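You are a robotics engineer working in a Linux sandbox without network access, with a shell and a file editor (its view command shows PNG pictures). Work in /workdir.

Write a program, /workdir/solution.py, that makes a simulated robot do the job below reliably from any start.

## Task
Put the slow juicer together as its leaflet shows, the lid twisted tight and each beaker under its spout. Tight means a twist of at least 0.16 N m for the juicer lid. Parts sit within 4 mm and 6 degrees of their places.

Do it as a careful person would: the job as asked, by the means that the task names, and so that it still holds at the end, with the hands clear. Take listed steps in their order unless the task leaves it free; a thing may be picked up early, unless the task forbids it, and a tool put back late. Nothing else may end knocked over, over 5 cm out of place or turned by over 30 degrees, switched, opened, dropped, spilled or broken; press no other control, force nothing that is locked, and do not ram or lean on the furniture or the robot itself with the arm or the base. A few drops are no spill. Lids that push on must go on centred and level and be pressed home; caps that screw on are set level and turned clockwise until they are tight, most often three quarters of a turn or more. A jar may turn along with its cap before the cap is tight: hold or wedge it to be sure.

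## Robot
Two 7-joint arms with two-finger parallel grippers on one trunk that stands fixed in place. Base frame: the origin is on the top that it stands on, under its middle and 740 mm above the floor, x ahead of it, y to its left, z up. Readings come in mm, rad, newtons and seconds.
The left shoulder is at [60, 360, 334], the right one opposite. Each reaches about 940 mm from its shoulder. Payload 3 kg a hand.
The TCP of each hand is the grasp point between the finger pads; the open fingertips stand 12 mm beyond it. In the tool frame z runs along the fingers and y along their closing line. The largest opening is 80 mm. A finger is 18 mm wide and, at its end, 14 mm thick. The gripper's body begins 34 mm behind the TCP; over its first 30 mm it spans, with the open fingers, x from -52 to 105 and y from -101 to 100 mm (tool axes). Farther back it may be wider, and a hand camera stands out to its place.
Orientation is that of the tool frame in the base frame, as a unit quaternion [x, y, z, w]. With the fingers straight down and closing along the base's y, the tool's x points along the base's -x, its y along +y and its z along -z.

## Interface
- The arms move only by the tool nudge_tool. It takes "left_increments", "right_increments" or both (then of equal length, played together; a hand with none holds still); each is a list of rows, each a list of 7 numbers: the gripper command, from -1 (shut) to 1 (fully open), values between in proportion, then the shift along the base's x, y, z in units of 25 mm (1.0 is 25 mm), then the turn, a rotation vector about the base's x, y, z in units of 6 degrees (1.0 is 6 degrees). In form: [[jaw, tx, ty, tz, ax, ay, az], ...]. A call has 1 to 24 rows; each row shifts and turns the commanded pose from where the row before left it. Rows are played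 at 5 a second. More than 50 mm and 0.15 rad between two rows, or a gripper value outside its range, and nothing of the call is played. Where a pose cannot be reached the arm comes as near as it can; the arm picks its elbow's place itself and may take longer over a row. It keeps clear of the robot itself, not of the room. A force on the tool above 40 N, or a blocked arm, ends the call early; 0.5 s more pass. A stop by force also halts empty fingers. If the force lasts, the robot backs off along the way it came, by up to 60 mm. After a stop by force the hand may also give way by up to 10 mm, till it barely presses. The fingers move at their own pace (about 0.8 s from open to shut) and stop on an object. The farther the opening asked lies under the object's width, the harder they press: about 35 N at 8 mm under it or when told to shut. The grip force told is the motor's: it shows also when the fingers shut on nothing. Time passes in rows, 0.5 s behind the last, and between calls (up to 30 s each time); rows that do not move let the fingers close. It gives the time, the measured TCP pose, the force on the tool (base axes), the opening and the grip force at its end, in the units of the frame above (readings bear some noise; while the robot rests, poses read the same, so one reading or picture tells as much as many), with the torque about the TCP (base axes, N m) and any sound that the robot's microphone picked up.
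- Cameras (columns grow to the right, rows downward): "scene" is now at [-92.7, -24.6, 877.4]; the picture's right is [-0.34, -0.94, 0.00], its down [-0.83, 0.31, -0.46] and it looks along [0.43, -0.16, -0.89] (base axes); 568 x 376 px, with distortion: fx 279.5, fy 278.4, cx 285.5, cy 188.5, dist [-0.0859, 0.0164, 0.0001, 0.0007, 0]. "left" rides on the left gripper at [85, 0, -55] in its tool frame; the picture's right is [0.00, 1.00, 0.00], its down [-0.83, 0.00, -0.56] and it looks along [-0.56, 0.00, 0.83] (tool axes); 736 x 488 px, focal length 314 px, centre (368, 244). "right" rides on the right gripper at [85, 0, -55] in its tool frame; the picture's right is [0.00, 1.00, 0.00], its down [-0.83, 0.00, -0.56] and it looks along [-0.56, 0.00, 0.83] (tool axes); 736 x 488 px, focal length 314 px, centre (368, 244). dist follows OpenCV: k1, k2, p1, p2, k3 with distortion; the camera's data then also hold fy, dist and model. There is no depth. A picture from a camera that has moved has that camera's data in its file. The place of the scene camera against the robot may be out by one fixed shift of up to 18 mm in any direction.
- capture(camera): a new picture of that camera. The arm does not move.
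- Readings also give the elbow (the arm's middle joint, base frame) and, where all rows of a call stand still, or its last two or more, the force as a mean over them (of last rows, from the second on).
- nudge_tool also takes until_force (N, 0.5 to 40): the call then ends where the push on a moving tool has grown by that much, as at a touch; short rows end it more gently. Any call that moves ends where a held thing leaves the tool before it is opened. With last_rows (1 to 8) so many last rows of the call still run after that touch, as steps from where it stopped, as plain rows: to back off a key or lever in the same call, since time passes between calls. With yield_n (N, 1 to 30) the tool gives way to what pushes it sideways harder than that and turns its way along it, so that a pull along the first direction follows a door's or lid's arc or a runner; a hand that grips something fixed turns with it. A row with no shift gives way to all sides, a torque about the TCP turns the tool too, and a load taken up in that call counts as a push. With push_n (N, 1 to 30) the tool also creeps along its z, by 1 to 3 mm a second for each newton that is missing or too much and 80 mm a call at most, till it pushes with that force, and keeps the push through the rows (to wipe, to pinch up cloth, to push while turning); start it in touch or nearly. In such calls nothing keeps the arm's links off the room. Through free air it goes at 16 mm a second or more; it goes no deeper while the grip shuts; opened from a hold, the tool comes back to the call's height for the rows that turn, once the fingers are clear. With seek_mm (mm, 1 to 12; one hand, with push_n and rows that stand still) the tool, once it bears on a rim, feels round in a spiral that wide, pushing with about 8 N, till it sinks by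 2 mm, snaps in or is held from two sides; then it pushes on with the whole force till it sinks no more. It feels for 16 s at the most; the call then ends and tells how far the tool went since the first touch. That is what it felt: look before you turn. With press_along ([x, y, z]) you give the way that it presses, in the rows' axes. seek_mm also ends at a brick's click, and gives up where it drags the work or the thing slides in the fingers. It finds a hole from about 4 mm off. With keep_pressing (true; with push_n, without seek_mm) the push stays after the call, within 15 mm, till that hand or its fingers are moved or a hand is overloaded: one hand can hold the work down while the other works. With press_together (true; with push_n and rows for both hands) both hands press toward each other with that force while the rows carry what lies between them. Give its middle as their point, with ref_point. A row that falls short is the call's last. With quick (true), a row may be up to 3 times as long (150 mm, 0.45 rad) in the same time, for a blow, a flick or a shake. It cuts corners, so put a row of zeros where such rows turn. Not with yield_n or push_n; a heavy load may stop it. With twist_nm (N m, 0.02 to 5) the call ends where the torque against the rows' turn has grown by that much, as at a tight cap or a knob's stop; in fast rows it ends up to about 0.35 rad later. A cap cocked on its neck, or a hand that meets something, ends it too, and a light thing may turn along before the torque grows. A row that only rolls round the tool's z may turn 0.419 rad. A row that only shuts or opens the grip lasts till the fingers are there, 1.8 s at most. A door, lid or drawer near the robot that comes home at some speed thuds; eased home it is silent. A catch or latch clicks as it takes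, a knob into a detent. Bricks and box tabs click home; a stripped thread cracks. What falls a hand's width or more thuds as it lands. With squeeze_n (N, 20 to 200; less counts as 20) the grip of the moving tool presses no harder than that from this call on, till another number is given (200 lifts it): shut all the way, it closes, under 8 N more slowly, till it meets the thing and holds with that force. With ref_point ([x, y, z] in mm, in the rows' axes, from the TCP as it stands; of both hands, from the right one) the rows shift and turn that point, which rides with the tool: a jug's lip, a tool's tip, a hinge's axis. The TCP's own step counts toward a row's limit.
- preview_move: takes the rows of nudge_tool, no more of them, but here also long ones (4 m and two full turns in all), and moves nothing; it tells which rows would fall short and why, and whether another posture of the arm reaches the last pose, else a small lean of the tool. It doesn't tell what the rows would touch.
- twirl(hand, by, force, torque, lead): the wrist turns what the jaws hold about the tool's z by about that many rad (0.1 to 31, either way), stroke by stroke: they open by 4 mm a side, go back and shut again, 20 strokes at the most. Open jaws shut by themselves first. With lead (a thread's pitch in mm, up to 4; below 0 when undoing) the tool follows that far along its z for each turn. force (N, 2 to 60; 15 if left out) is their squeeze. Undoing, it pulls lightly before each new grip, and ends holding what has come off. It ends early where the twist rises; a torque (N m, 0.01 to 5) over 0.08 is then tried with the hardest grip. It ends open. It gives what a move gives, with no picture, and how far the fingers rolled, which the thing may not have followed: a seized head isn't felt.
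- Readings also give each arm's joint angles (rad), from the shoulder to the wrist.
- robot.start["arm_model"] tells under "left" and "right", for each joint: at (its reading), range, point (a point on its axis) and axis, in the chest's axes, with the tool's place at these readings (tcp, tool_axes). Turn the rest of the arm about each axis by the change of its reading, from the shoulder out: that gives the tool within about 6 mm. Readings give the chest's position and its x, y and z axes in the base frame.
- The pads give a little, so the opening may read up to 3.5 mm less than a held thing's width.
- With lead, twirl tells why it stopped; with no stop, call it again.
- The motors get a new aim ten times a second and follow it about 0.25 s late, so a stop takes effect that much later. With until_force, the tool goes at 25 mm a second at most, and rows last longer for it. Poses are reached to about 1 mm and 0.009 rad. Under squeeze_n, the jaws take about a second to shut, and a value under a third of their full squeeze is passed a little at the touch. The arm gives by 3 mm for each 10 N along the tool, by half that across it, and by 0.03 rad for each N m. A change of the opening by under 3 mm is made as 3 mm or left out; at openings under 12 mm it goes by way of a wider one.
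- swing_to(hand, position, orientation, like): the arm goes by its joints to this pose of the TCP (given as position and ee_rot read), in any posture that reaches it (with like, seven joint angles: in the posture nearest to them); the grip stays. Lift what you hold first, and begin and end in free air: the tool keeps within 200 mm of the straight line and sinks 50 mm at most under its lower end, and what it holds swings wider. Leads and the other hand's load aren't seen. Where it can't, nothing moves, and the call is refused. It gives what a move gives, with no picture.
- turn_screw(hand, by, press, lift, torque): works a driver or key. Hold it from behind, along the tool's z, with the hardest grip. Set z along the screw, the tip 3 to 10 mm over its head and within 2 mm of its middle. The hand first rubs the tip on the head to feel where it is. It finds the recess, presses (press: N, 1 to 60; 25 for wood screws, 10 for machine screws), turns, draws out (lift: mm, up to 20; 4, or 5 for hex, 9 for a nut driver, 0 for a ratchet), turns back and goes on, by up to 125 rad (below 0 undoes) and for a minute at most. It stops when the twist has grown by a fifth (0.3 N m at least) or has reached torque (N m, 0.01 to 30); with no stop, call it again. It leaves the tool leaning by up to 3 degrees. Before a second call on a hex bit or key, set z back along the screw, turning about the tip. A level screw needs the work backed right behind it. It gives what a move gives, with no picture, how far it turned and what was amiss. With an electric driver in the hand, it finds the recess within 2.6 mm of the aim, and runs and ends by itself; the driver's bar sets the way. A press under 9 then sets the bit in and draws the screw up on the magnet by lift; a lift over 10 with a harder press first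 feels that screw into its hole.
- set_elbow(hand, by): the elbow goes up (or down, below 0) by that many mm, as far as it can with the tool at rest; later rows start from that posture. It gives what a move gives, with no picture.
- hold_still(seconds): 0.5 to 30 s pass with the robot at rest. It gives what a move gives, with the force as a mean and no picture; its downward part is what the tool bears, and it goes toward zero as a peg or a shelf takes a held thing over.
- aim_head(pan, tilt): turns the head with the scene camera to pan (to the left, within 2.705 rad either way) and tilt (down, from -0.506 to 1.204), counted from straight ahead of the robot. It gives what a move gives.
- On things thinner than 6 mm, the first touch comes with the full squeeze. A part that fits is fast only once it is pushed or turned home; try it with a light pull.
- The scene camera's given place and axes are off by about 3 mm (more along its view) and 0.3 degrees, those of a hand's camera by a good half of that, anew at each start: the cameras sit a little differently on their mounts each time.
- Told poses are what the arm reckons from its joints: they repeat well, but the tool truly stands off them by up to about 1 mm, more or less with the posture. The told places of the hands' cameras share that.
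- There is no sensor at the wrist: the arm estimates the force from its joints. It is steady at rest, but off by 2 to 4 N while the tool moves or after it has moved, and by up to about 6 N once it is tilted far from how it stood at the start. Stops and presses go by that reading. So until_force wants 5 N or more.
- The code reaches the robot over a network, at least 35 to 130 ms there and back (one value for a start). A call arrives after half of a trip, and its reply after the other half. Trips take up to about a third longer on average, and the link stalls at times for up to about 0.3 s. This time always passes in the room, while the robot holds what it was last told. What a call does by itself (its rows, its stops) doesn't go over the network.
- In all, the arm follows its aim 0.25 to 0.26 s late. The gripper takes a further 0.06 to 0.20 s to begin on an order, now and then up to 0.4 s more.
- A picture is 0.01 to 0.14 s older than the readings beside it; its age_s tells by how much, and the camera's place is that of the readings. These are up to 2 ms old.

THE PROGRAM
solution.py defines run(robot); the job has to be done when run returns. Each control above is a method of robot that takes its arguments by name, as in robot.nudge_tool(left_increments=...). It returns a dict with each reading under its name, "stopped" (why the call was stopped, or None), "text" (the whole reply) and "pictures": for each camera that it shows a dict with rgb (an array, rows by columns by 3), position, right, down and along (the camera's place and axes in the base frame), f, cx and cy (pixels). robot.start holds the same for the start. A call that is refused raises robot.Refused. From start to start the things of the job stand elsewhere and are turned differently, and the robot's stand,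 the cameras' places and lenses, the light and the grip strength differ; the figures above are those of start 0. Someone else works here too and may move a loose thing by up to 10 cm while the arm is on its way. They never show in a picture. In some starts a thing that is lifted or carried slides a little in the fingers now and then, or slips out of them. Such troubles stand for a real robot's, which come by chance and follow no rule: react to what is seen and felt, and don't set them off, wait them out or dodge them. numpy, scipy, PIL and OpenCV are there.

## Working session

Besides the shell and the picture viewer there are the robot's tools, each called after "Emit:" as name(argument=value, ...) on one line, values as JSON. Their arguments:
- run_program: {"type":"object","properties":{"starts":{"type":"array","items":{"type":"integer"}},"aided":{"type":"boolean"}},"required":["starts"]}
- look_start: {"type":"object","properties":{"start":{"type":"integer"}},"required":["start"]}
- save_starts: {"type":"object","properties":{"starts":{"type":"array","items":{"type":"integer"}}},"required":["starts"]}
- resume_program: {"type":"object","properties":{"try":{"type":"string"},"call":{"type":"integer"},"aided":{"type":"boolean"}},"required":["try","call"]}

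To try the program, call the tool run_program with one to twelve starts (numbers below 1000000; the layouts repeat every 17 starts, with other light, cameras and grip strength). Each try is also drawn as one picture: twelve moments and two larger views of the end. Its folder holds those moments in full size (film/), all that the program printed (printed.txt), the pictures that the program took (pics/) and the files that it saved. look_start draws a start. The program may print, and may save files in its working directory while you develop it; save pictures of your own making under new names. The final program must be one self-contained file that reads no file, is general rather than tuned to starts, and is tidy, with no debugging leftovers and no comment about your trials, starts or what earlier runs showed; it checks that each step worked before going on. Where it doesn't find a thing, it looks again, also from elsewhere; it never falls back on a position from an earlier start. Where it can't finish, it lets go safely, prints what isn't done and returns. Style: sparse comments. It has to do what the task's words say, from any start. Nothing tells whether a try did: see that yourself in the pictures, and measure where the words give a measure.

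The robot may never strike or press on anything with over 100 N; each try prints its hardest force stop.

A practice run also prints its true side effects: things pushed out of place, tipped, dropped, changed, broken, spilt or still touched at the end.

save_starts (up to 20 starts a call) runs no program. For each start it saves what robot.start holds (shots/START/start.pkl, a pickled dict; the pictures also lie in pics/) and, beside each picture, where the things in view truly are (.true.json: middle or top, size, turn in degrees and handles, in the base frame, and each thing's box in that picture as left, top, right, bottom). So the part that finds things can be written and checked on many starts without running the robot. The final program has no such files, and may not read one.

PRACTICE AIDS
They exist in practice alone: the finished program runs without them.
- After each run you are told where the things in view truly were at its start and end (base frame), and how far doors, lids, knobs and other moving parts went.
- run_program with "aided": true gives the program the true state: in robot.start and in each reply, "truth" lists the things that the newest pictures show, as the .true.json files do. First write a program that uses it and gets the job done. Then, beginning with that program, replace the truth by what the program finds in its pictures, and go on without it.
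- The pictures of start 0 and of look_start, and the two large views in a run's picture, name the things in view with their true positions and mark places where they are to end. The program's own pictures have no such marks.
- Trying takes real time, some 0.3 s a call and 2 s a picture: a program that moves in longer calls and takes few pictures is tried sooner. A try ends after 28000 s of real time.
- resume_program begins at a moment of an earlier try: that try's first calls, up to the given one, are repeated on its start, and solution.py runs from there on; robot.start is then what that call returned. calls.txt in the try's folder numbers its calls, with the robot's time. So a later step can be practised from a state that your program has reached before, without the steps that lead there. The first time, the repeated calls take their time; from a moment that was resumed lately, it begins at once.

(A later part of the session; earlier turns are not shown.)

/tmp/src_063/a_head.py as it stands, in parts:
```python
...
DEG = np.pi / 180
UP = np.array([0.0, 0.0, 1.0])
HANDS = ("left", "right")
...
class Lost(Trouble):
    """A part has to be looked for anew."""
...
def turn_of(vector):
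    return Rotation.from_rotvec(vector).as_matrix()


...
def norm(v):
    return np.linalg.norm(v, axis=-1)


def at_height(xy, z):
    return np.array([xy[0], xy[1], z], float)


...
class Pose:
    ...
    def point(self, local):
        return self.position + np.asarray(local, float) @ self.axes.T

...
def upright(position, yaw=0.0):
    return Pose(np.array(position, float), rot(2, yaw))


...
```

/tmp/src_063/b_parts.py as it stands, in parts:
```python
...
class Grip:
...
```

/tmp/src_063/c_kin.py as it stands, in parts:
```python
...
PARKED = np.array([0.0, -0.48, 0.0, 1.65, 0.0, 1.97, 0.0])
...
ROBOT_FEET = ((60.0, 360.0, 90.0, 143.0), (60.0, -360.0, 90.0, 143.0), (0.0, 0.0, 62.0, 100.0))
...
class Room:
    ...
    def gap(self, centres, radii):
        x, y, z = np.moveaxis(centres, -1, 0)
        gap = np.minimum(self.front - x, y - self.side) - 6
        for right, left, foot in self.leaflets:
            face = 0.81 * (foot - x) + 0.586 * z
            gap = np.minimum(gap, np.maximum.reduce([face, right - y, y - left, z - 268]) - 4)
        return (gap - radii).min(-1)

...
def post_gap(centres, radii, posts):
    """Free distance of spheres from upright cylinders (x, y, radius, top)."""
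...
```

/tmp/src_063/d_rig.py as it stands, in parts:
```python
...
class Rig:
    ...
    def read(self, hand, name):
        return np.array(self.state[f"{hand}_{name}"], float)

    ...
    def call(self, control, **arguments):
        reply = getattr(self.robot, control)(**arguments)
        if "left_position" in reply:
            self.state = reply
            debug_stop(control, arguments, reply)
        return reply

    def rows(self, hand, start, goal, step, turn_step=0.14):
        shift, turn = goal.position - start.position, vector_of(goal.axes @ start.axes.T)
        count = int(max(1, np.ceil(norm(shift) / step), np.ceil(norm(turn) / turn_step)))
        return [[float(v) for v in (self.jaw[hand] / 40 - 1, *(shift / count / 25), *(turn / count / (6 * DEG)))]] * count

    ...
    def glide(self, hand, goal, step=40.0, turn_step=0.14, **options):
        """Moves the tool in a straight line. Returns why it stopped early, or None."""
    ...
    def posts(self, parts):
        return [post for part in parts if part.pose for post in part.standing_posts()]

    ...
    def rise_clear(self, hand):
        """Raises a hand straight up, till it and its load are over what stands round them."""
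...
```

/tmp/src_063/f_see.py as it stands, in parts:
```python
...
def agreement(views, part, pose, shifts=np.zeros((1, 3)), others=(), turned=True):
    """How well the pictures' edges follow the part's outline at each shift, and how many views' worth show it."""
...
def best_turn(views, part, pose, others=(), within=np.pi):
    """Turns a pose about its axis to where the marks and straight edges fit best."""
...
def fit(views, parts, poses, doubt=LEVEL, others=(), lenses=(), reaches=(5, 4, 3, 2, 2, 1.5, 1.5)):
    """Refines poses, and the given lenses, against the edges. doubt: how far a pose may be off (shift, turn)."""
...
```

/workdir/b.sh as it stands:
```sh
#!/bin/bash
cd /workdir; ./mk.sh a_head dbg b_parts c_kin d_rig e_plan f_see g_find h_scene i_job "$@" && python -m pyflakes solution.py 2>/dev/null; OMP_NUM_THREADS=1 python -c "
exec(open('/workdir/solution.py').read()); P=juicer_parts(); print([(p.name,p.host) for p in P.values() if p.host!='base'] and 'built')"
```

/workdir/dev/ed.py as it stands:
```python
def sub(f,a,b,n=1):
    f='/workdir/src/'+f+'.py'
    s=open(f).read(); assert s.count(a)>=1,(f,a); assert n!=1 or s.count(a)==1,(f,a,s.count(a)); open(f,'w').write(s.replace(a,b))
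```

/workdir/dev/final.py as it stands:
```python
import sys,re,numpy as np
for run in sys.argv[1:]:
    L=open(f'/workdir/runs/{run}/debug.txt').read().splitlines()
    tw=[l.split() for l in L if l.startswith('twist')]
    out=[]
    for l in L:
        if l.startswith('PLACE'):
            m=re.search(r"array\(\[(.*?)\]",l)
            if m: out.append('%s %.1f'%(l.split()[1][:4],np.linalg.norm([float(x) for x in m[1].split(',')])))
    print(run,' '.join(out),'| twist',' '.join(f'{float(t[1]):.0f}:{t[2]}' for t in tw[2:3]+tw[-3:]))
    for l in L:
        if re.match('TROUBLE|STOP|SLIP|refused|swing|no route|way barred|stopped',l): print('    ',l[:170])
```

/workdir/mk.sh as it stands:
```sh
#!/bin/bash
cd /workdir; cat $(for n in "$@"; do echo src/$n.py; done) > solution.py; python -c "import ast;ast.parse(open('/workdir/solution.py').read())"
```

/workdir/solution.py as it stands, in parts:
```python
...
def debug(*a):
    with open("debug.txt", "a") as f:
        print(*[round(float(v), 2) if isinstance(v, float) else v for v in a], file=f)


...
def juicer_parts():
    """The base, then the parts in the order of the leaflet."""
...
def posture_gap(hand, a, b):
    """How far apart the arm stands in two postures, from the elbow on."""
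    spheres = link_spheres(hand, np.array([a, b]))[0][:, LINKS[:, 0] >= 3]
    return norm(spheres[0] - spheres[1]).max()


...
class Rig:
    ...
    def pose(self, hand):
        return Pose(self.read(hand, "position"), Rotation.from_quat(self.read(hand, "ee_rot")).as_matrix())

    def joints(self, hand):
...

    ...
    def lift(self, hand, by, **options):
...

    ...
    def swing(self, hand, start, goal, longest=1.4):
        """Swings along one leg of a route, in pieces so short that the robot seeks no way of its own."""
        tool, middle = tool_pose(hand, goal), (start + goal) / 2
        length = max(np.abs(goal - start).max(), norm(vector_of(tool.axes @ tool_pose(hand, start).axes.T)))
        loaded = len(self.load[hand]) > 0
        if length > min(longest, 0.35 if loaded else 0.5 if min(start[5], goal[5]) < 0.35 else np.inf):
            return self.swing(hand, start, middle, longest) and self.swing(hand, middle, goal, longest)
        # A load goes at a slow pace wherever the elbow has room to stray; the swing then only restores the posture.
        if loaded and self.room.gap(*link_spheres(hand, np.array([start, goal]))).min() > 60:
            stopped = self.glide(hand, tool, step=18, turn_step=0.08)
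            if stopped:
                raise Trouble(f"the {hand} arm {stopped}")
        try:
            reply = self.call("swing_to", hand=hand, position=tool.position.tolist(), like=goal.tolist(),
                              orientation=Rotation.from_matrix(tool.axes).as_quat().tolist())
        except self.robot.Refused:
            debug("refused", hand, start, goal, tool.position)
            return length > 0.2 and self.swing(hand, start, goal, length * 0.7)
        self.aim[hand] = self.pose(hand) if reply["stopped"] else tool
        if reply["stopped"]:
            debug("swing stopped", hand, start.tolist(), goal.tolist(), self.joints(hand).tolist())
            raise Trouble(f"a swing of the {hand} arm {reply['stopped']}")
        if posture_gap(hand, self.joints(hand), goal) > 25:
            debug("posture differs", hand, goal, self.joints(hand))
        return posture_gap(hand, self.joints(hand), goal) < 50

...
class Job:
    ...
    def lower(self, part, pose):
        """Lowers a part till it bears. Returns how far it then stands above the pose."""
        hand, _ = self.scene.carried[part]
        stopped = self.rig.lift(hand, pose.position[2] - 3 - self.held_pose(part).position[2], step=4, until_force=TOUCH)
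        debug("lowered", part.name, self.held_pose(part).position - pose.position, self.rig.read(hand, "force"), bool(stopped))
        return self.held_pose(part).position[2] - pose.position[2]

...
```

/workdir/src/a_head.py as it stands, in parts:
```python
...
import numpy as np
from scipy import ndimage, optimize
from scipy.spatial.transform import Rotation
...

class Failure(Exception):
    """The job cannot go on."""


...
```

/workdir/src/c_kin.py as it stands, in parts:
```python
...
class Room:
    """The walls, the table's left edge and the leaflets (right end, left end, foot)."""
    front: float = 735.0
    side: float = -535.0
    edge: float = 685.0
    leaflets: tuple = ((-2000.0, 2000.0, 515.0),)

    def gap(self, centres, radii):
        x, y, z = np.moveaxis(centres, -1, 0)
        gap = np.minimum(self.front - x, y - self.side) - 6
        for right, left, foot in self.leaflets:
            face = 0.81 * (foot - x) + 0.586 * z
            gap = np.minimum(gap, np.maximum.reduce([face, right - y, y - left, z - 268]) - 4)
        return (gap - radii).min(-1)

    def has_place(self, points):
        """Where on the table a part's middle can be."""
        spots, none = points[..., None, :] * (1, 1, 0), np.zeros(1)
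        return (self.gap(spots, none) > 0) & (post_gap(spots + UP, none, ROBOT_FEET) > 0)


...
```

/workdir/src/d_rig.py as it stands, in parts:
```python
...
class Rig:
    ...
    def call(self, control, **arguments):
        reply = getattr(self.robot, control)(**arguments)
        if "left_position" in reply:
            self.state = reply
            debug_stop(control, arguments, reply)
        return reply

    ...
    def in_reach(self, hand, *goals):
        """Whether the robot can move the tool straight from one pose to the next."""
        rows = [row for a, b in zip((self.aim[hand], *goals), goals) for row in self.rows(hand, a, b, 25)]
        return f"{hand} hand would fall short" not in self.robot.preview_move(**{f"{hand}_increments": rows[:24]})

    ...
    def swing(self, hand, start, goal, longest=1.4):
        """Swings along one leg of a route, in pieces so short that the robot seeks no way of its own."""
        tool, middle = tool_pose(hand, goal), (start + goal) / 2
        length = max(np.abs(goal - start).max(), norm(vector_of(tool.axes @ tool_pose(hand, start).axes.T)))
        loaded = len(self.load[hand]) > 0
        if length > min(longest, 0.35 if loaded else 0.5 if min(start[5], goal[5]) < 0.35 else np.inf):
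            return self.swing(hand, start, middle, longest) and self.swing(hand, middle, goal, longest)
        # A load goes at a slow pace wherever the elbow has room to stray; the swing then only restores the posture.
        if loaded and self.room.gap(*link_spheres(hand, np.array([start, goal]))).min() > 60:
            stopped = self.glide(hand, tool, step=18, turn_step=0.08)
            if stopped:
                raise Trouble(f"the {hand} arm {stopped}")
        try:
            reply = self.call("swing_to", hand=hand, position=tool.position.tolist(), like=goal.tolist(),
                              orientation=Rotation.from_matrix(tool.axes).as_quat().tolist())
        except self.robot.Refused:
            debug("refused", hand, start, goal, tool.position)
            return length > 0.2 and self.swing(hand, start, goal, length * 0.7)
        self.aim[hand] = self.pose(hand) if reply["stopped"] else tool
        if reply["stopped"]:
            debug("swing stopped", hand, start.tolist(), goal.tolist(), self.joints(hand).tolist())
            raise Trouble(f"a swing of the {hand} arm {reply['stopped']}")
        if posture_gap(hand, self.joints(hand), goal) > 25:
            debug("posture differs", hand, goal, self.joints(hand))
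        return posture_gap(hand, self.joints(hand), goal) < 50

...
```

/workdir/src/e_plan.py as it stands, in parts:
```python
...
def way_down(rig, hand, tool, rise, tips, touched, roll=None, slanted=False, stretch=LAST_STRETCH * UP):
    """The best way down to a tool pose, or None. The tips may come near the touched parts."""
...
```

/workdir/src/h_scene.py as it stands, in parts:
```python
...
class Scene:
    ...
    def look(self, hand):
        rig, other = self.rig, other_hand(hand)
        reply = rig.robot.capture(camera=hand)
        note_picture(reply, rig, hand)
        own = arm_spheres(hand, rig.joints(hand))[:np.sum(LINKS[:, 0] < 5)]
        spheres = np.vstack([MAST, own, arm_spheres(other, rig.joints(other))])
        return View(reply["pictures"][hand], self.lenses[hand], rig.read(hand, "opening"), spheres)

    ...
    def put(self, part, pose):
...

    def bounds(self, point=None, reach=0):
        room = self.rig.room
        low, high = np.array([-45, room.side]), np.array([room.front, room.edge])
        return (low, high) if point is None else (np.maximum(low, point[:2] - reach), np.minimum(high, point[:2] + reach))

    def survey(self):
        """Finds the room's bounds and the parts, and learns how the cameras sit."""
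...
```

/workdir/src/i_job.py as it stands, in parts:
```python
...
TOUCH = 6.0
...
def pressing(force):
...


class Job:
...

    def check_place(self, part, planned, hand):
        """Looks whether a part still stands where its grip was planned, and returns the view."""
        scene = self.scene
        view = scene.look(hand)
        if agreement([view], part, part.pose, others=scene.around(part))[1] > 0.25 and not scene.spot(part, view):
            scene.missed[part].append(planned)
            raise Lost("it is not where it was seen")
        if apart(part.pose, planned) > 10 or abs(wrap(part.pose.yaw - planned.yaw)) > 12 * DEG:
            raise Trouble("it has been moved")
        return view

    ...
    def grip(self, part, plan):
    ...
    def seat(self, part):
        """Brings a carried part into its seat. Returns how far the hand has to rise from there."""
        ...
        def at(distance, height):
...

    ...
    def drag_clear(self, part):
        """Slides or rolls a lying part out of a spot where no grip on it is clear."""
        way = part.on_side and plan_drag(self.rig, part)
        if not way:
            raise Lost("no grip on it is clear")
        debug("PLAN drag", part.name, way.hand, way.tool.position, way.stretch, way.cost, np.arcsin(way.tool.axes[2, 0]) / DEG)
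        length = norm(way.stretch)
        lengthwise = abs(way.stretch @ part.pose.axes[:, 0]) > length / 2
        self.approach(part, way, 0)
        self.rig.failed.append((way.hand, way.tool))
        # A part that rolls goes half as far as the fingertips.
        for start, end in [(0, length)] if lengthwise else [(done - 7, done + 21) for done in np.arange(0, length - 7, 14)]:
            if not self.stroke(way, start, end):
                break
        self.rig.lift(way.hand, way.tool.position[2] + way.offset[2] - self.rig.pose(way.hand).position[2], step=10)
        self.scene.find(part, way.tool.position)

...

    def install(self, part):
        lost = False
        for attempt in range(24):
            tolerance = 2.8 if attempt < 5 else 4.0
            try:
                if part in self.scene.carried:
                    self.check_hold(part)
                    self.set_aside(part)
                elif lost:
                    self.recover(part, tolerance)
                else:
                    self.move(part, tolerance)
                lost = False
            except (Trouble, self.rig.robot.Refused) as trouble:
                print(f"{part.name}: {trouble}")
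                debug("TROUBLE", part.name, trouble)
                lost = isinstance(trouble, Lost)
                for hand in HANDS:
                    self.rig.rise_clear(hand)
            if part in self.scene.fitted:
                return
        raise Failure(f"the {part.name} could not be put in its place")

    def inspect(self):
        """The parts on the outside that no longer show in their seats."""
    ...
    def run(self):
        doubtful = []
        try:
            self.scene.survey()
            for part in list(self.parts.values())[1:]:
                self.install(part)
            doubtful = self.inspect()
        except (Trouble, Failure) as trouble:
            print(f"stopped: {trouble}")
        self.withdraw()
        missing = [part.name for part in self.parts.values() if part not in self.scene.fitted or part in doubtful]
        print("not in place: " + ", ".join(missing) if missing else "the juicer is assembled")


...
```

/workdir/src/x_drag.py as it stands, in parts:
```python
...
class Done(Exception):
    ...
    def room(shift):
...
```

```bash
cd /workdir && export OMP_NUM_THREADS=1 && cat > /tmp/e.py <<'EOF'
exec(open('/workdir/dev/ed.py').read())
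sub('i_job','''            scene.missed[part].append(planned)
            raise Lost("it is not where it was seen")
''','''            raise self.miss(part, "it is not where it was seen")
''')
sub('i_job','''                scene.missed[part].append(planned)
                raise Lost("the fingers did not get hold of it")
''','''                raise self.miss(part, "the fingers did not get hold of it")
''')
sub('i_job','''raise Lost("no grip on it is clear")''','''raise self.miss(part, "no grip on it is clear")''')
sub('i_job','''    def check_place(self''','''    def miss(self, part, why):
        """Makes a part's supposed place count for less when it is looked for again."""
        self.scene.missed[part].append(part.pose)
        return Lost(why)

    def check_place(self''')
sub('c_kin','''        return (self.gap(spots, none) > 0) & (post_gap(spots + UP, none, ROBOT_FEET) > 0)''','''        return (self.gap(spots, none) > 0) & (post_gap(spots + UP, none, ROBOT_FEET) > 0) & (points[..., 0] > self.back)''')
sub('c_kin','''    """The walls, the table's left edge and the leaflets (right end, left end, foot)."""
    front: float = 735.0
    side: float = -535.0
    edge: float = 685.0
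''','''    """The walls, the table's left and back edges and the leaflets (right end, left end, foot)."""
    front: float = 735.0
    side: float = -535.0
    edge: float = 685.0
    back: float = -45.0
''')
sub('h_scene','np.array([-45, room.side])','np.array([room.back, room.side])')
EOF
python /tmp/e.py; ./b.sh; python dev/final.py 063_start45 063_start5{0,1,2,3,4,6,7,8} 2>&1 | cut -c1-220
```

```text
built
063_start45 juic 1.5 pulp 0.5 stra 1.5 bowl 0.4 seal 1.1 cage 2.0 siev 1.0 auge 0.0 lid 1.0 hopp 0.0 push 1.4 | twist 60:0.0 180:0.38 188:0.19 196:0.66
     TROUBLE seal the fingers did not get hold of it
063_start50 juic 0.2 pulp 2.1 stra 0.8 bowl 0.8 seal 1.5 cage 1.4 siev 1.4 auge 0.0 lid 2.0 hopp 2.0 push 1.0 | twist 60:0.13 180:0.31 188:0.63 196:0.74
063_start51 juic 2.0 pulp 1.4 stra 2.2 bowl 0.3 seal 1.1 cage 0.0 siev 1.0 auge 0.0 lid 1.4 hopp 1.0 push 1.4 | twist 60:0.01 180:0.21 188:0.2 196:0.48
     TROUBLE bowl it has been moved
     stopped on the way down [-0.1 -0.4  2.1]
063_start52 juic 0.3 pulp 1.6 stra 0.3 bowl 1.4 seal 1.5 cage 1.0 siev 1.4 auge 0.0 lid 2.2 hopp 2.0 push 1.4 | twist 60:-0.02 188:0.36 196:0.06 204:0.67
     STOP nudge_tool {} [[-1.0, 0.0, 0.0, 0.9499999302739027, 0.0, 0.0, 0.0]] stopped in row 4 (left hand): the held thing left the tool; the commanded pose is now the measure
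     SLIP juice 35.2 0.1 [459.6 500.2 130.9] ('truly', array([-199.6, -372.4,  -16. ]), 148.0)
     TROUBLE juice it slipped out of the fingers
     STOP nudge_tool {} [[-1.0, 0.2879350995980947, -0.5845023061599879, -0.03065281031862014, -0.022757589356364082, 0.013196738516085986, -0.018110701501541933]] stopped in 
     TROUBLE cage the left arm stopped in row 8 (left hand): the held thing left the tool; the commanded pose is now the measured one
     SLIP cage 0.0 16.3 [351.4 255.1 140.3] ('truly', array([ -17. , -267.5, -104. ]), 64.0)
     TROUBLE cage it slipped out of the fingers
     STOP nudge_tool {} [[-1.0, 0.11445084262577893, 0.6730422154461998, 0.08722128412170946, -0.015113727692559203, 0.025240941603038566, -0.008587179727764906]] stopped in r
     TROUBLE auger the left arm stopped in row 3 (left hand): the held thing left the tool; the commanded pose is now the measured one
     SLIP auger 0.0 22.8 [ 323.6 -113.2  197.6] ('truly', array([-111.3,  150. , -124. ]), 102.0)
     TROUBLE auger it slipped out of the fingers
     STOP nudge_tool {} [[-1.0, -0.03644584625470088, 0.6651597984533835, 0.25529440752658955, 0.04896065098483512, -0.02673628758881974, 0.3153478174809257]] stopped in row 3
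     TROUBLE pusher the left arm stopped in row 3 (left hand): the held thing left the tool; the commanded pose is now the measured one
     SLIP pusher 0.0 23.2 [ 361.9 -187.3  267.3] ('truly', array([  40.4,  103. , -179. ]), -12.0)
     TROUBLE pusher it slipped out of the fingers
     way barred left [  -3.9 -130.6   29.1]
     TROUBLE pusher the arm found no way to it
     no route left [-0.3 -1.3  1.8  1.7  0.6  1.7 -0.7] [ 0.   0.7  1.   1.7  0.1  1.2 -2. ]
     way barred left [ 389.8 -151.    80.4]
063_start53 juic 2.4 pulp 0.6 stra 2.4 bowl 1.3 seal 0.5 cage 2.0 siev 1.0 auge 1.0 lid 1.0 hopp 1.4 push 1.0 | twist 60:-0.02 180:0.23 188:0.64 196:0.39
     STOP nudge_tool {} [[-1.0, 0.0, 0.0, 0.9500000971618106, 0.0, 0.0, 0.0]] stopped in row 4 (left hand): the held thing left the tool; the commanded pose is now the measure
     SLIP strainer 44.9 0.0 [371.5 516.9 140.6] ('truly', array([-139.5,  551.9,  -66. ]), -113.0)
     TROUBLE strainer it slipped out of the fingers
     STOP nudge_tool {} [[-1.0, 0.5751978406260837, 0.239998177915344, 0.2580822734375441, 0.09479215122876333, -0.03786082131657649, 0.14814364737311644]] stopped in row 6 (l
     TROUBLE auger the left arm stopped in row 6 (left hand): the held thing left the tool; the commanded pose is now the measured one
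     SLIP auger 0.0 25.5 [ 268.1 -122.5  177.2] ('truly', array([-212.6,  -61.1, -113. ]), 160.0)
     TROUBLE auger it slipped out of the fingers
     STOP nudge_tool {} [[-1.0, 0.0, 0.0, 0.9500038715556314, 0.0, 0.0, 0.0]] stopped in row 4 (left hand): the held thing left the tool; the commanded pose is now the measure
     SLIP lid 23.5 0.1 [ 517.6 -275.3  137.8] ('truly', array([  41.2, -248.7, -140. ]), 128.0)
     TROUBLE lid it slipped out of the fingers
063_start54 juic 0.4 pulp 2.2 stra 0.6 bowl 1.5 seal 0.5 cage 2.2 siev 1.0 auge 0.0 lid 1.4 hopp 1.0 push 2.0 | twist 60:-0.14 180:0.17 188:0.01 196:0.49
063_start56 juic 1.7 pulp 1.1 stra 1.4 bowl 0.4 seal 1.5 cage 1.0 siev 2.2 auge 0.0 lid 1.0 hopp 2.0 push 0.0 | twist 60:0.05 180:0.15 188:0.53 196:0.5
     stopped on the way down [-0.5 -0.5  4.6]
063_start57 juic 0.7 pulp 0.6 stra 0.7 bowl 0.4 seal 0.5 cage 1.0 siev 1.0 auge 0.0 lid 1.0 hopp 0.0 push 0.0 | twist 60:0.07 180:0.31 188:0.75 196:0.38
     TROUBLE strainer it has been moved
     TROUBLE strainer it has been moved
063_start58 juic 1.8 pulp 1.0 stra 1.8 bowl 1.1 seal 1.5 cage 1.0 siev 1.0 auge 0.0 lid 1.0 hopp 1.0 push 1.0 | twist 60:0.09 180:0.32 188:0.74 196:0.67
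```

```bash
cd /workdir && export OMP_NUM_THREADS=1 && cat > /tmp/e.py <<'EOF'
exec(open('/workdir/dev/ed.py').read())
sub('d_rig','''        if posture_gap(hand, self.joints(hand), goal) > 25:
            debug("posture differs", hand, goal, self.joints(hand))
''','')
sub('i_job','''        stopped = self.rig.lift(hand, pose.position[2] - 3''','''        self.rig.lift(hand, pose.position[2] - 3''')
sub('i_job',''', self.rig.read(hand, "force"), bool(stopped))''',''', self.rig.read(hand, "force"))''')
EOF
python /tmp/e.py; cat > final.sh <<'EOF'
#!/bin/bash
cd /workdir
cat $(for n in a_head b_parts c_kin d_rig e_plan f_see g_find h_scene i_job; do echo src/$n.py; done) | grep -v -E '^\s*(debug|debug_stop|note|note_picture)\(' > solution.py
python - <<'PY'
import ast
s=open('/workdir/solution.py').read(); t=ast.parse(s)
names=[n.id for n in ast.walk(t) if isinstance(n,ast.Name)]+[n.attr for n in ast.walk(t) if isinstance(n,ast.Attribute)]
for n in ast.walk(t):
    if isinstance(n,(ast.FunctionDef,ast.ClassDef)) and n.name not in names and not n.name.startswith('__') and n.name!='run': print('unused def',n.name)
    if isinstance(n,(ast.Import,ast.ImportFrom)):
        for a in n.names:
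            if (a.asname or a.name) not in names: print('unused import',a.name)
    if isinstance(n,ast.FunctionDef):
        st={x.id for x in ast.walk(n) if isinstance(x,ast.Name) and isinstance(x.ctx,ast.Store)}|{a.arg for a in n.args.args}
        ld={x.id for x in ast.walk(n) if isinstance(x,ast.Name) and isinstance(x.ctx,ast.Load)}
        if st-ld-{'_','self'}: print('unused in',n.name,st-ld-{'_','self'})
for n in t.body:
    if isinstance(n,ast.Assign):
        for x in ast.walk(n.targets[0]):
            if isinstance(x,ast.Name) and names.count(x.id)<2: print('unused const',x.id)
for i,l in enumerate(s.split('\n'),1):
    if len(l)>120: print(i,len(l),l)
exec(s); juicer_parts(); print(len(s.split('\n')),'lines')
PY
EOF
chmod +x final.sh; ./final.sh
```

```text
unused import optimize
217 126              ("grey", 35, 4), (0, 0, 100), (Grip("across", 41, 3.2, 24, some, 56.2), Grip("across", 44, 3.2, 24, wide, 56.2)),
218 122              lines=tuple(line for x in (4, -4) for line in (((x, 58, 29.7), (x, 73, 29.7)), ((x, 73, 1), (x, 73, 29.7)))),
229 126              marks=(("orange", (0, 50, 12), (0, 50, 42)), ("orange", (0, -50, 12), (0, -50, 42))), period=np.pi, host="bowl"),
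231 121              (Body(((26.5, 0.5), (31.7, 0.5), (31.3, 10.5), (43, 60), (45.1, 60.5), (45.2, 69.8), (41, 70), (40.9, 60.2),
235 132              fallen=((76.5, 30.7, (Grip("inside", 69, 53.5, 22, (-35, -28, -45, 45)), Grip("across", 14, 64, 16, (-95, 110, 125)))),
241 124              fallen=((83, 21.5, (Grip("knob", 73, 23.4, 28, from_top), Grip("across", 35, 48, 30, from_foot, slack=11))),)),
252 123              fallen=((66, 23.6, (Grip("inside", 22, 8.8, 9, (-12, -20, -30, 30)), Grip("across", 14, 52, 24, (100, 115)))),
563 122         return [[float(v) for v in (self.jaw[hand] / 40 - 1, *(shift / count / 25), *(turn / count / (6 * DEG)))]] * count
624 121             q = between + self.random.random() * 0.7 * (PARKED - between) + self.random.normal(0, 0.1 + attempt / 800, 7)
708 123             self.glide(hand, Pose(tool.position, turn_of(0.3 * np.cross(UP, tool.axes[:, 2])) @ tool.axes), until_force=10)
788 124     posts = rig.posts(part for part in near if part not in touched), rig.posts(part for part in touched if not part.on_side)
830 127         ways.append((grasp, way_down(rig, hand, tool, rise, (fingers, loaded), [part] + under, slanted=True, stretch=stretch)))
935 123     """A plan that turns a lying part as far toward upright as it goes, or else one that lays it where it can be turned."""
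974 124             room, there = min(post_gap(path, none, posts), rig.room.gap(path, none)), Pose(pose.position + shift, pose.axes)
1272 125             lens_columns = [6 * (len(parts) + k) + i for k, lens in enumerate(lenses) if lens is view.lens for i in range(6)]
1375 122     return max(filter(plausible, poses), key=lambda pose: agreement(views, part, pose, others=others)[0][0], default=None)
1474 122         return (low, high) if point is None else (np.maximum(low, point[:2] - reach), np.minimum(high, point[:2] + reach))
1494 133         for part, pose in zip(found, fit(views, list(found), list(found.values()), others=found, lenses=list(self.lenses.values()))):
1514 126             self.put(base, fit(views, [model], [best_turn(views, model, base.pose, others)], others=others, lenses=[lens])[0])
1654 127                 pose, = fit([view], [part], [upright(at_height(pose.position, expected.position[2]), pose.yaw)], others=others)
1665 122 # How far above its seat a part may stay while held: the squashed seal, the lid till turned, the hopper on the fingertips.
1802 123                 self.rig.glide(hand, Pose(self.rig.aim[hand].position + error, self.rig.aim[hand].axes), until_force=TOUCH)
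1816 132         for opening in np.linspace(self.rig.jaw[hand], released, 7)[1:] if grasp.grip.kind == "inside" and released else [released]:
1852 121         """Brings a carried part centred over its seat. Returns its pose in the seat, and the height of the way's top."""
1863 131             tops = [post[3] for post in rig.posts(scene.fitted) if norm(post[:2] - seat.position[:2]) < post[2] + part.posts[0][2]]
2004 122         """Draws the fingertips over a part's back, between two distances along a way. Returns whether they bore on it."""
2014 123             if abs(height) > 18 or rig.glide(hand, at(distance, height), step=4, until_force=2 * TOUCH, **pressing(TOUCH)):
2029 124         for start, end in [(0, length)] if lengthwise else [(done - 7, done + 21) for done in np.arange(0, length - 7, 14)]:
2119 lines
```

```bash
cd /workdir && export OMP_NUM_THREADS=1 && cat > /tmp/e.py <<'EOF'
exec(open('/workdir/dev/ed.py').read())
sub('a_head','from scipy import ndimage, optimize','from scipy import ndimage')
sub('b_parts','''(0, 0, 100), (Grip("across", 41, 3.2, 24, some, 56.2), Grip("across", 44, 3.2, 24, wide, 56.2)),
             lines=tuple(line for x in (4, -4) for line in (((x, 58, 29.7), (x, 73, 29.7)), ((x, 73, 1), (x, 73, 29.7)))),
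''','''(0, 0, 100),
             (Grip("across", 41, 3.2, 24, some, 56.2), Grip("across", 44, 3.2, 24, wide, 56.2)),
             lines=tuple(((x, y, z), (x, 73, 29.7)) for x in (4, -4) for y, z in ((58, 29.7), (73, 1))),
''')
sub('b_parts','''(0, -50, 42))), period=np.pi, host="bowl"),''','''(0, -50, 42))),
             period=np.pi, host="bowl"),''')
sub('b_parts','''(45.1, 60.5), (45.2, 69.8), (41, 70), (40.9, 60.2),
                    (27.5, 10.3)''','''(45.1, 60.5), (45.2, 69.8), (41, 70),
                    (40.9, 60.2), (27.5, 10.3)''')
sub('b_parts','''(-35, -28, -45, 45)), Grip("across", 14, 64''','''(-35, -28, -45, 45)),
                                   Grip("across", 14, 64''')
sub('b_parts','''(Grip("knob", 73, 23.4, 28, from_top), Grip("across", 35''','''(Grip("knob", 73, 23.4, 28, from_top),
                                 Grip("across", 35''')
sub('b_parts','''(-12, -20, -30, 30)), Grip("across", 14, 52''','''(-12, -20, -30, 30)),
                                 Grip("across", 14, 52''')
sub('d_rig','''        return [[float(v) for v in (self.jaw[hand] / 40 - 1, *(shift / count / 25), *(turn / count / (6 * DEG)))]] * count
''','''        return [[self.jaw[hand] / 40 - 1, *(shift / count / 25).tolist(), *(turn / count / (6 * DEG)).tolist()]] * count
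''')
sub('d_rig','''            q = between + self.random.random() * 0.7 * (PARKED - between) + self.random.normal(0, 0.1 + attempt / 800, 7)
''','''            q = between + self.random.random() * 0.7 * (PARKED - between)
            q += self.random.normal(0, 0.1 + attempt / 800, 7)
''')
sub('d_rig','''            self.glide(hand, Pose(tool.position, turn_of(0.3 * np.cross(UP, tool.axes[:, 2])) @ tool.axes), until_force=10)
''','''            righting = turn_of(0.3 * np.cross(UP, tool.axes[:, 2]))
            self.glide(hand, Pose(tool.position, righting @ tool.axes), until_force=10)
''')
sub('e_plan','''    posts = rig.posts(part for part in near if part not in touched), rig.posts(part for part in touched if not part.on_side)
''','''    posts = (rig.posts(part for part in near if part not in touched),
             rig.posts(part for part in touched if not part.on_side))
''')
sub('e_plan','''        ways.append((grasp, way_down(rig, hand, tool, rise, (fingers, loaded), [part] + under, slanted=True, stretch=stretch)))
''','''        way = way_down(rig, hand, tool, rise, (fingers, loaded), [part] + under, slanted=True, stretch=stretch)
        ways.append((grasp, way))
''')
sub('e_plan','''as far toward upright as it goes, or else one that lays it where it can be turned.''','''as far toward upright as it goes, or else lays it where it can be turned.''')
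sub('e_plan','''            room, there = min(post_gap(path, none, posts), rig.room.gap(path, none)), Pose(pose.position + shift, pose.axes)
''','''            room = min(post_gap(path, none, posts), rig.room.gap(path, none))
            there = Pose(pose.position + shift, pose.axes)
''')
sub('f_see','''            lens_columns = [6 * (len(parts) + k) + i for k, lens in enumerate(lenses) if lens is view.lens for i in range(6)]
''','''            lens_columns = [6 * k + i for k, lens in enumerate(lenses, len(parts)) if lens is view.lens
                            for i in range(6)]
''')
sub('g_find','''    return max(filter(plausible, poses), key=lambda pose: agreement(views, part, pose, others=others)[0][0], default=None)
''','''    return max(filter(plausible, poses), default=None,
               key=lambda pose: agreement(views, part, pose, others=others)[0][0])
''')
sub('h_scene','''        return (low, high) if point is None else (np.maximum(low, point[:2] - reach), np.minimum(high, point[:2] + reach))
''','''        if point is None:
            return low, high
        return np.maximum(low, point[:2] - reach), np.minimum(high, point[:2] + reach)
''')
sub('h_scene','''        for part, pose in zip(found, fit(views, list(found), list(found.values()), others=found, lenses=list(self.lenses.values()))):
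''','''        refined = fit(views, list(found), list(found.values()), others=found, lenses=list(self.lenses.values()))
        for part, pose in zip(found, refined):
''')
sub('h_scene','''            self.put(base, fit(views, [model], [best_turn(views, model, base.pose, others)], others=others, lenses=[lens])[0])
''','''            turned = best_turn(views, model, base.pose, others)
            self.put(base, fit(views, [model], [turned], others=others, lenses=[lens])[0])
''')
sub('h_scene','''                pose, = fit([view], [part], [upright(at_height(pose.position, expected.position[2]), pose.yaw)], others=others)
''','''                level = upright(at_height(pose.position, expected.position[2]), pose.yaw)
                pose, = fit([view], [part], [level], others=others)
''')
sub('i_job','''# How far above its seat a part may stay while held: the squashed seal, the lid till turned, the hopper on the fingertips.
''','''# How high over its seat a held part may stay: the squashed seal, the lid till turned, the hopper on the fingertips.
''')
sub('i_job','''                self.rig.glide(hand, Pose(self.rig.aim[hand].position + error, self.rig.aim[hand].axes), until_force=TOUCH)
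''','''                self.rig.glide(hand, Pose(error) @ self.rig.aim[hand], until_force=TOUCH)
''')
sub('i_job','''        for opening in np.linspace(self.rig.jaw[hand], released, 7)[1:] if grasp.grip.kind == "inside" and released else [released]:
''','''        steps = 6 if grasp.grip.kind == "inside" and released else 1
        for opening in np.linspace(self.rig.jaw[hand], released, steps + 1)[1:]:
''')
sub('i_job','''Returns its pose in the seat, and the height of the way's top.''','''Returns its pose in the seat and the height of the way's top.''')
sub('i_job','''            tops = [post[3] for post in rig.posts(scene.fitted) if norm(post[:2] - seat.position[:2]) < post[2] + part.posts[0][2]]
''','''            tops = [post[3] for post in rig.posts(scene.fitted)
                    if norm(post[:2] - seat.position[:2]) < post[2] + part.posts[0][2]]
''')
sub('i_job','''Draws the fingertips over a part's back, between two distances along a way. Returns whether they bore on it.''','''Draws the fingertips over a part's back between two distances along a way. Returns whether they held.''')
sub('i_job','''            if abs(height) > 18 or rig.glide(hand, at(distance, height), step=4, until_force=2 * TOUCH, **pressing(TOUCH)):
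''','''            goal = at(distance, height)
            if abs(height) > 18 or rig.glide(hand, goal, step=4, until_force=2 * TOUCH, **pressing(TOUCH)):
''')
sub('i_job','''        for start, end in [(0, length)] if lengthwise else [(done - 7, done + 21) for done in np.arange(0, length - 7, 14)]:
''','''        rolling = [(done - 7, done + 21) for done in np.arange(0, length - 7, 14)]
        for start, end in [(0, length)] if lengthwise else rolling:
''')
# refusals are troubles; the survey and the last look are tried again
sub('a_head','''class Failure(Exception):''','''class Refusal(Trouble):
    """The robot did not take a call."""


class Failure(Exception):''')
sub('d_rig','''        reply = getattr(self.robot, control)(**arguments)
''','''        try:
            reply = getattr(self.robot, control)(**arguments)
        except self.robot.Refused as refused:
            raise Refusal(str(refused)) from refused
''')
sub('d_rig','except self.robot.Refused:\n            debug("refused"','except Refusal:\n            debug("refused"')
sub('d_rig','self.robot.preview_move(**{f"{hand}_increments": rows[:24]})','self.call("preview_move", **{f"{hand}_increments": rows[:24]})')
sub('h_scene','rig.robot.capture(camera=hand)','rig.call("capture", camera=hand)')
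sub('i_job','''            except (Trouble, self.rig.robot.Refused) as trouble:
                print(f"{part.name}: {trouble}")
                debug("TROUBLE", part.name, trouble)
                lost = isinstance(trouble, Lost)
                for hand in HANDS:
                    self.rig.rise_clear(hand)
''','''            except Trouble as trouble:
                self.back_off(part.name, trouble)
                lost = isinstance(trouble, Lost)
''')
sub('i_job','''    def install(self, part):''','''    def back_off(self, subject, trouble):
        print(f"{subject}: {trouble}")
        debug("TROUBLE", subject, trouble)
        for hand in HANDS:
            self.rig.rise_clear(hand)

    def persist(self, step):
        for _ in range(2):
            try:
                return step()
            except Trouble as trouble:
                self.back_off(step.__name__, trouble)
        return step()

    def install(self, part):''')
sub('i_job','            self.scene.survey()\n','            self.persist(self.scene.survey)\n')
sub('i_job','doubtful = self.inspect()','doubtful = self.persist(self.inspect)')
EOF
python /tmp/e.py; ./final.sh; grep -n "preview_move" -B3 -A3 runs/063_start55/calls.txt | head -12; grep -rn "preview_move" src/x_*.py | head -3
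```

```text
2158 lines
63-63 102.0 s swing_to
64-64 102.8 s nudge_tool
65-65 105.3 s swing_to
66:66 105.3 s preview_move
67-67 105.4 s capture
68-68 109.8 s nudge_tool
69-69 109.9 s capture
--
86-86 150.6 s swing_to
87-87 152.5 s swing_to
88-88 154.4 s swing_to
89:89 154.4 s preview_move
src/x_probe.py:18:                    r = robot.preview_move(**{hand + '_increments': [[float(v) for v in row] for row in rows]})
```

```bash
cd /workdir && ls && ./final.sh && wc -l solution.py && md5sum solution.py && grep -n "#" solution.py | head -80
```

```text
b.sh
dev
final.sh
mk.sh
pics
runs
shots
solution.py
src
start0
tab.py
2158 lines
2157 solution.py
034182fe379365450d1563851e9fed07  solution.py
110:# ---------------------------------------------------------------- the parts
111:# A part's frame lies at its foot, on its axis. In the base's frame the juice beaker is at +x, the fork at +y.
128:    kind: str                   # "across" the part or its wall, "inside" it, "soft" across it, or on a solid "knob"
129:    height: float               # of the TCP
130:    width: float                # the opening that holds it
131:    spare: float                # change of the opening for going round it
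132:    tilts: tuple = (0,)         # leans of the hand, in degrees
133:    radius: float = 0.0         # of the wall, for a grip on the wall
134:    release: float = 10.0       # change of the opening for letting go
135:    slack: float = 4.0          # how far the opening may differ from the width
149:    posts: tuple                # upright cylinders (x, y, radius, top) that cover it
150:    patch: tuple                # a ring (colour, radius, height) that shows from above
151:    seat: tuple = (0, 0, 0)     # its place in the base's frame
152:    grips: tuple = ()           # the first is for seating it; the others only fetch it from a tight spot
153:    lines: tuple = ()           # straight edges
154:    host: str = "base"          # the part that centres it
155:    marks: tuple = ()           # (colour, point, point): strips that tell its turn
156:    period: float = 0.0         # turn after which it looks the same; 0 for a round part
157:    fallen: tuple = ()          # (lean in degrees, height of its foot's middle, grips); without grips it can't rest so
158:    lying: Pose = None          # while it lies: how its own frame sits in the level one that the pose gives
159:    pose: Pose = None           # where it stands, if that is known
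320:# ---------------------------------------------------------------- arm model
321:# The left arm is the mirror image of the right one.
333:# Spheres (link, x, y, z, radius) round the links.
353:# Convex pieces of a finger, as corners (distance from its pad, tool z).
533:# ---------------------------------------------------------------- moving
537:# Swings stay above every loose part, wherever it may have been moved to.
658:        # A load goes at a slow pace wherever the elbow has room to stray; the swing then only restores the posture.
726:# ---------------------------------------------------------------- choosing how to take and set down a part
730:# How far the hand must be able to roll clockwise over the seat, and how far it had better.
752:    tool: Pose                  # in the part's frame
815:    # Close to a shoulder there may be no way straight up.
999:# ---------------------------------------------------------------- seeing
1002:# Bounds of log(red / green), log(green / blue) and log brightness, taken against the table's wood.
1313:# ---------------------------------------------------------------- finding
1412:# ---------------------------------------------------------------- keeping track of the things
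1414:# Places of the right hand's camera, with the hand's turn and lean in degrees; mirrored for the left.
1685:# ---------------------------------------------------------------- the job
1689:# How high over its seat a held part may stay: the squashed seal, the lid till turned, the hopper on the fingertips.
1839:        # A ring held from inside jumps if the fingers leave it at once.
2055:        # A part that rolls goes half as far as the fingertips.
```

Emit:
run_program(starts=[59,60,61], aided=false)

```text
start 59: the program ran to its end; ended at 818 s after 629 calls; force stops 1, the hardest at 40 N; side effects: none; picture: runs/066_start59/film.png
truly, at the start (base frame, mm): juicer base middle [372.0, -85.0, 67.0], turned -90.0 degrees; juice beaker middle [378.0, 430.0, 38.0], turned -124.0 degrees; foam strainer middle [225.0, 379.0, 12.0], turned 19.0 degrees; pulp beaker middle [477.0, 399.0, 40.0], turned 5.0 degrees; shaft seal middle [295.0, 119.0, 5.0], turned -79.0 degrees; wiper cage middle [169.0, 231.0, 29.0], turned -32.0 degrees; pusher middle [198.0, -272.0, 41.0], turned -98.0 degrees; sieve cone middle [172.0, -59.0, 35.0], turned -123.0 degrees; auger middle [259.0, -431.0, 37.0], turned -180.0 degrees; juicing bowl middle [421.0, 196.0, 25.0], turned -87.0 degrees; hopper middle [501.0, -437.0, 18.0], turned -21.0 degrees; juicer lid middle [565.0, -260.0, 46.0], turned -151.0 degrees; juicer leaflet middle [636.0, 185.0, 133.0], turned -90.0 degrees
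truly, at the end (base frame, mm): juicer base middle [372.0, -85.0, 67.0], turned -90.0 degrees; juice beaker middle [373.0, -187.0, 45.0], turned -19.0 degrees; foam strainer middle [372.0, -188.0, 79.0], turned -72.0 degrees; pulp beaker middle [371.0, 17.0, 47.0], turned -25.0 degrees; shaft seal middle [372.0, -86.0, 109.0], turned -169.0 degrees; wiper cage middle [371.0, -86.0, 133.0], turned -88.0 degrees; pusher middle [372.0, -85.0, 231.0], turned -110.0 degrees; sieve cone middle [372.0, -87.0, 139.0], turned -91.0 degrees; auger middle [372.0, -85.0, 151.0], turned -31.0 degrees; juicing bowl middle [381.0, -84.0, 125.0], turned -91.0 degrees; hopper middle [372.0, -85.0, 234.0], turned 58.0 degrees; juicer lid middle [373.0, -84.0, 186.0], turned -167.0 degrees
auger: it has been moved
the juicer is assembled

start 60: the program ran to its end; ended at 841 s after 667 calls; force stops 0; side effects: none; picture: runs/066_start60/film.png
truly, at the start (base frame, mm): juicer base middle [372.0, 15.0, 67.0], turned -90.0 degrees; juice beaker middle [453.0, 451.0, 38.0], turned -166.0 degrees; foam strainer middle [252.0, 244.0, 12.0], turned -64.0 degrees; pulp beaker middle [298.0, 500.0, 40.0], turned 53.0 degrees; shaft seal middle [191.0, 65.0, 5.0], turned 130.0 degrees; wiper cage middle [285.0, 364.0, 29.0], turned -80.0 degrees; pusher middle [334.0, -416.0, 41.0], turned 32.0 degrees; sieve cone middle [175.0, -60.0, 35.0], turned -168.0 degrees; auger middle [183.0, -276.0, 37.0], turned 20.0 degrees; juicing bowl middle [457.0, 280.0, 25.0], turned -90.0 degrees; hopper middle [277.0, -259.0, 18.0], turned 2.0 degrees; juicer lid middle [600.0, -23.0, 46.0], turned 73.0 degrees; juicer leaflet middle [636.0, 285.0, 133.0], turned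 -90.0 degrees
truly, at the end (base frame, mm): juicer base middle [372.0, 15.0, 67.0], turned -90.0 degrees; juice beaker middle [372.0, -87.0, 45.0], turned -46.0 degrees; foam strainer middle [373.0, -88.0, 79.0], turned -49.0 degrees; pulp beaker middle [371.0, 117.0, 47.0], turned 98.0 degrees; wiper cage middle [370.0, 16.0, 133.0], turned 90.0 degrees; pusher middle [372.0, 16.0, 231.0], turned -103.0 degrees; sieve cone middle [371.0, 15.0, 139.0], turned -108.0 degrees; auger middle [372.0, 15.0, 151.0], turned -92.0 degrees; juicing bowl middle [380.0, 16.0, 125.0], turned -92.0 degrees; hopper middle [372.0, 16.0, 234.0], turned -73.0 degrees; juicer lid middle [372.0, 16.0, 186.0], turned -2.0 degrees
bowl: it has been moved
the juicer is assembled

start 61: the program ran to its end; ended at 882 s after 708 calls; force stops 0; side effects: none; picture: runs/066_start61/film.png
truly, at the start (base frame, mm): juicer base middle [408.0, -181.0, 67.0], turned 90.0 degrees; juice beaker middle [433.0, 309.0, 38.0], turned 66.0 degrees; foam strainer middle [174.0, 237.0, 12.0], turned -49.0 degrees; pulp beaker middle [278.0, 295.0, 40.0], turned 151.0 degrees; shaft seal middle [224.0, -75.0, 5.0], turned -157.0 degrees; wiper cage middle [231.0, 90.0, 29.0], turned -116.0 degrees; pusher middle [252.0, -290.0, 41.0], turned 144.0 degrees; sieve cone middle [248.0, -195.0, 35.0], turned -93.0 degrees; auger middle [271.0, -559.0, 37.0], turned 160.0 degrees; juicing bowl middle [440.0, 90.0, 25.0], turned -90.0 degrees; hopper middle [538.0, -629.0, 18.0], turned 13.0 degrees; juicer lid middle [441.0, -464.0, 46.0], turned -167.0 degrees; juicer leaflet middle [621.0, 91.0, 133.0], turned -90.0 degrees
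truly, at the end (base frame, mm): juicer base middle [408.0, -181.0, 67.0], turned 90.0 degrees; juice beaker middle [408.0, -79.0, 45.0], turned 50.0 degrees; foam strainer middle [408.0, -78.0, 79.0], turned 56.0 degrees; pulp beaker middle [408.0, -283.0, 47.0], turned 105.0 degrees; shaft seal middle [408.0, -181.0, 109.0], turned 157.0 degrees; wiper cage middle [409.0, -181.0, 133.0], turned -90.0 degrees; pusher middle [407.0, -183.0, 231.0], turned 98.0 degrees; sieve cone middle [408.0, -181.0, 139.0], turned -17.0 degrees; auger middle [408.0, -181.0, 151.0], turned -151.0 degrees; juicing bowl middle [400.0, -182.0, 125.0], turned 89.0 degrees; hopper middle [407.0, -182.0, 234.0], turned 115.0 degrees; juicer lid middle [408.0, -182.0, 186.0], turned 163.0 degrees
seal: it does not sit right
seal: the hand was stopped on its way down
the juicer is assembled
```

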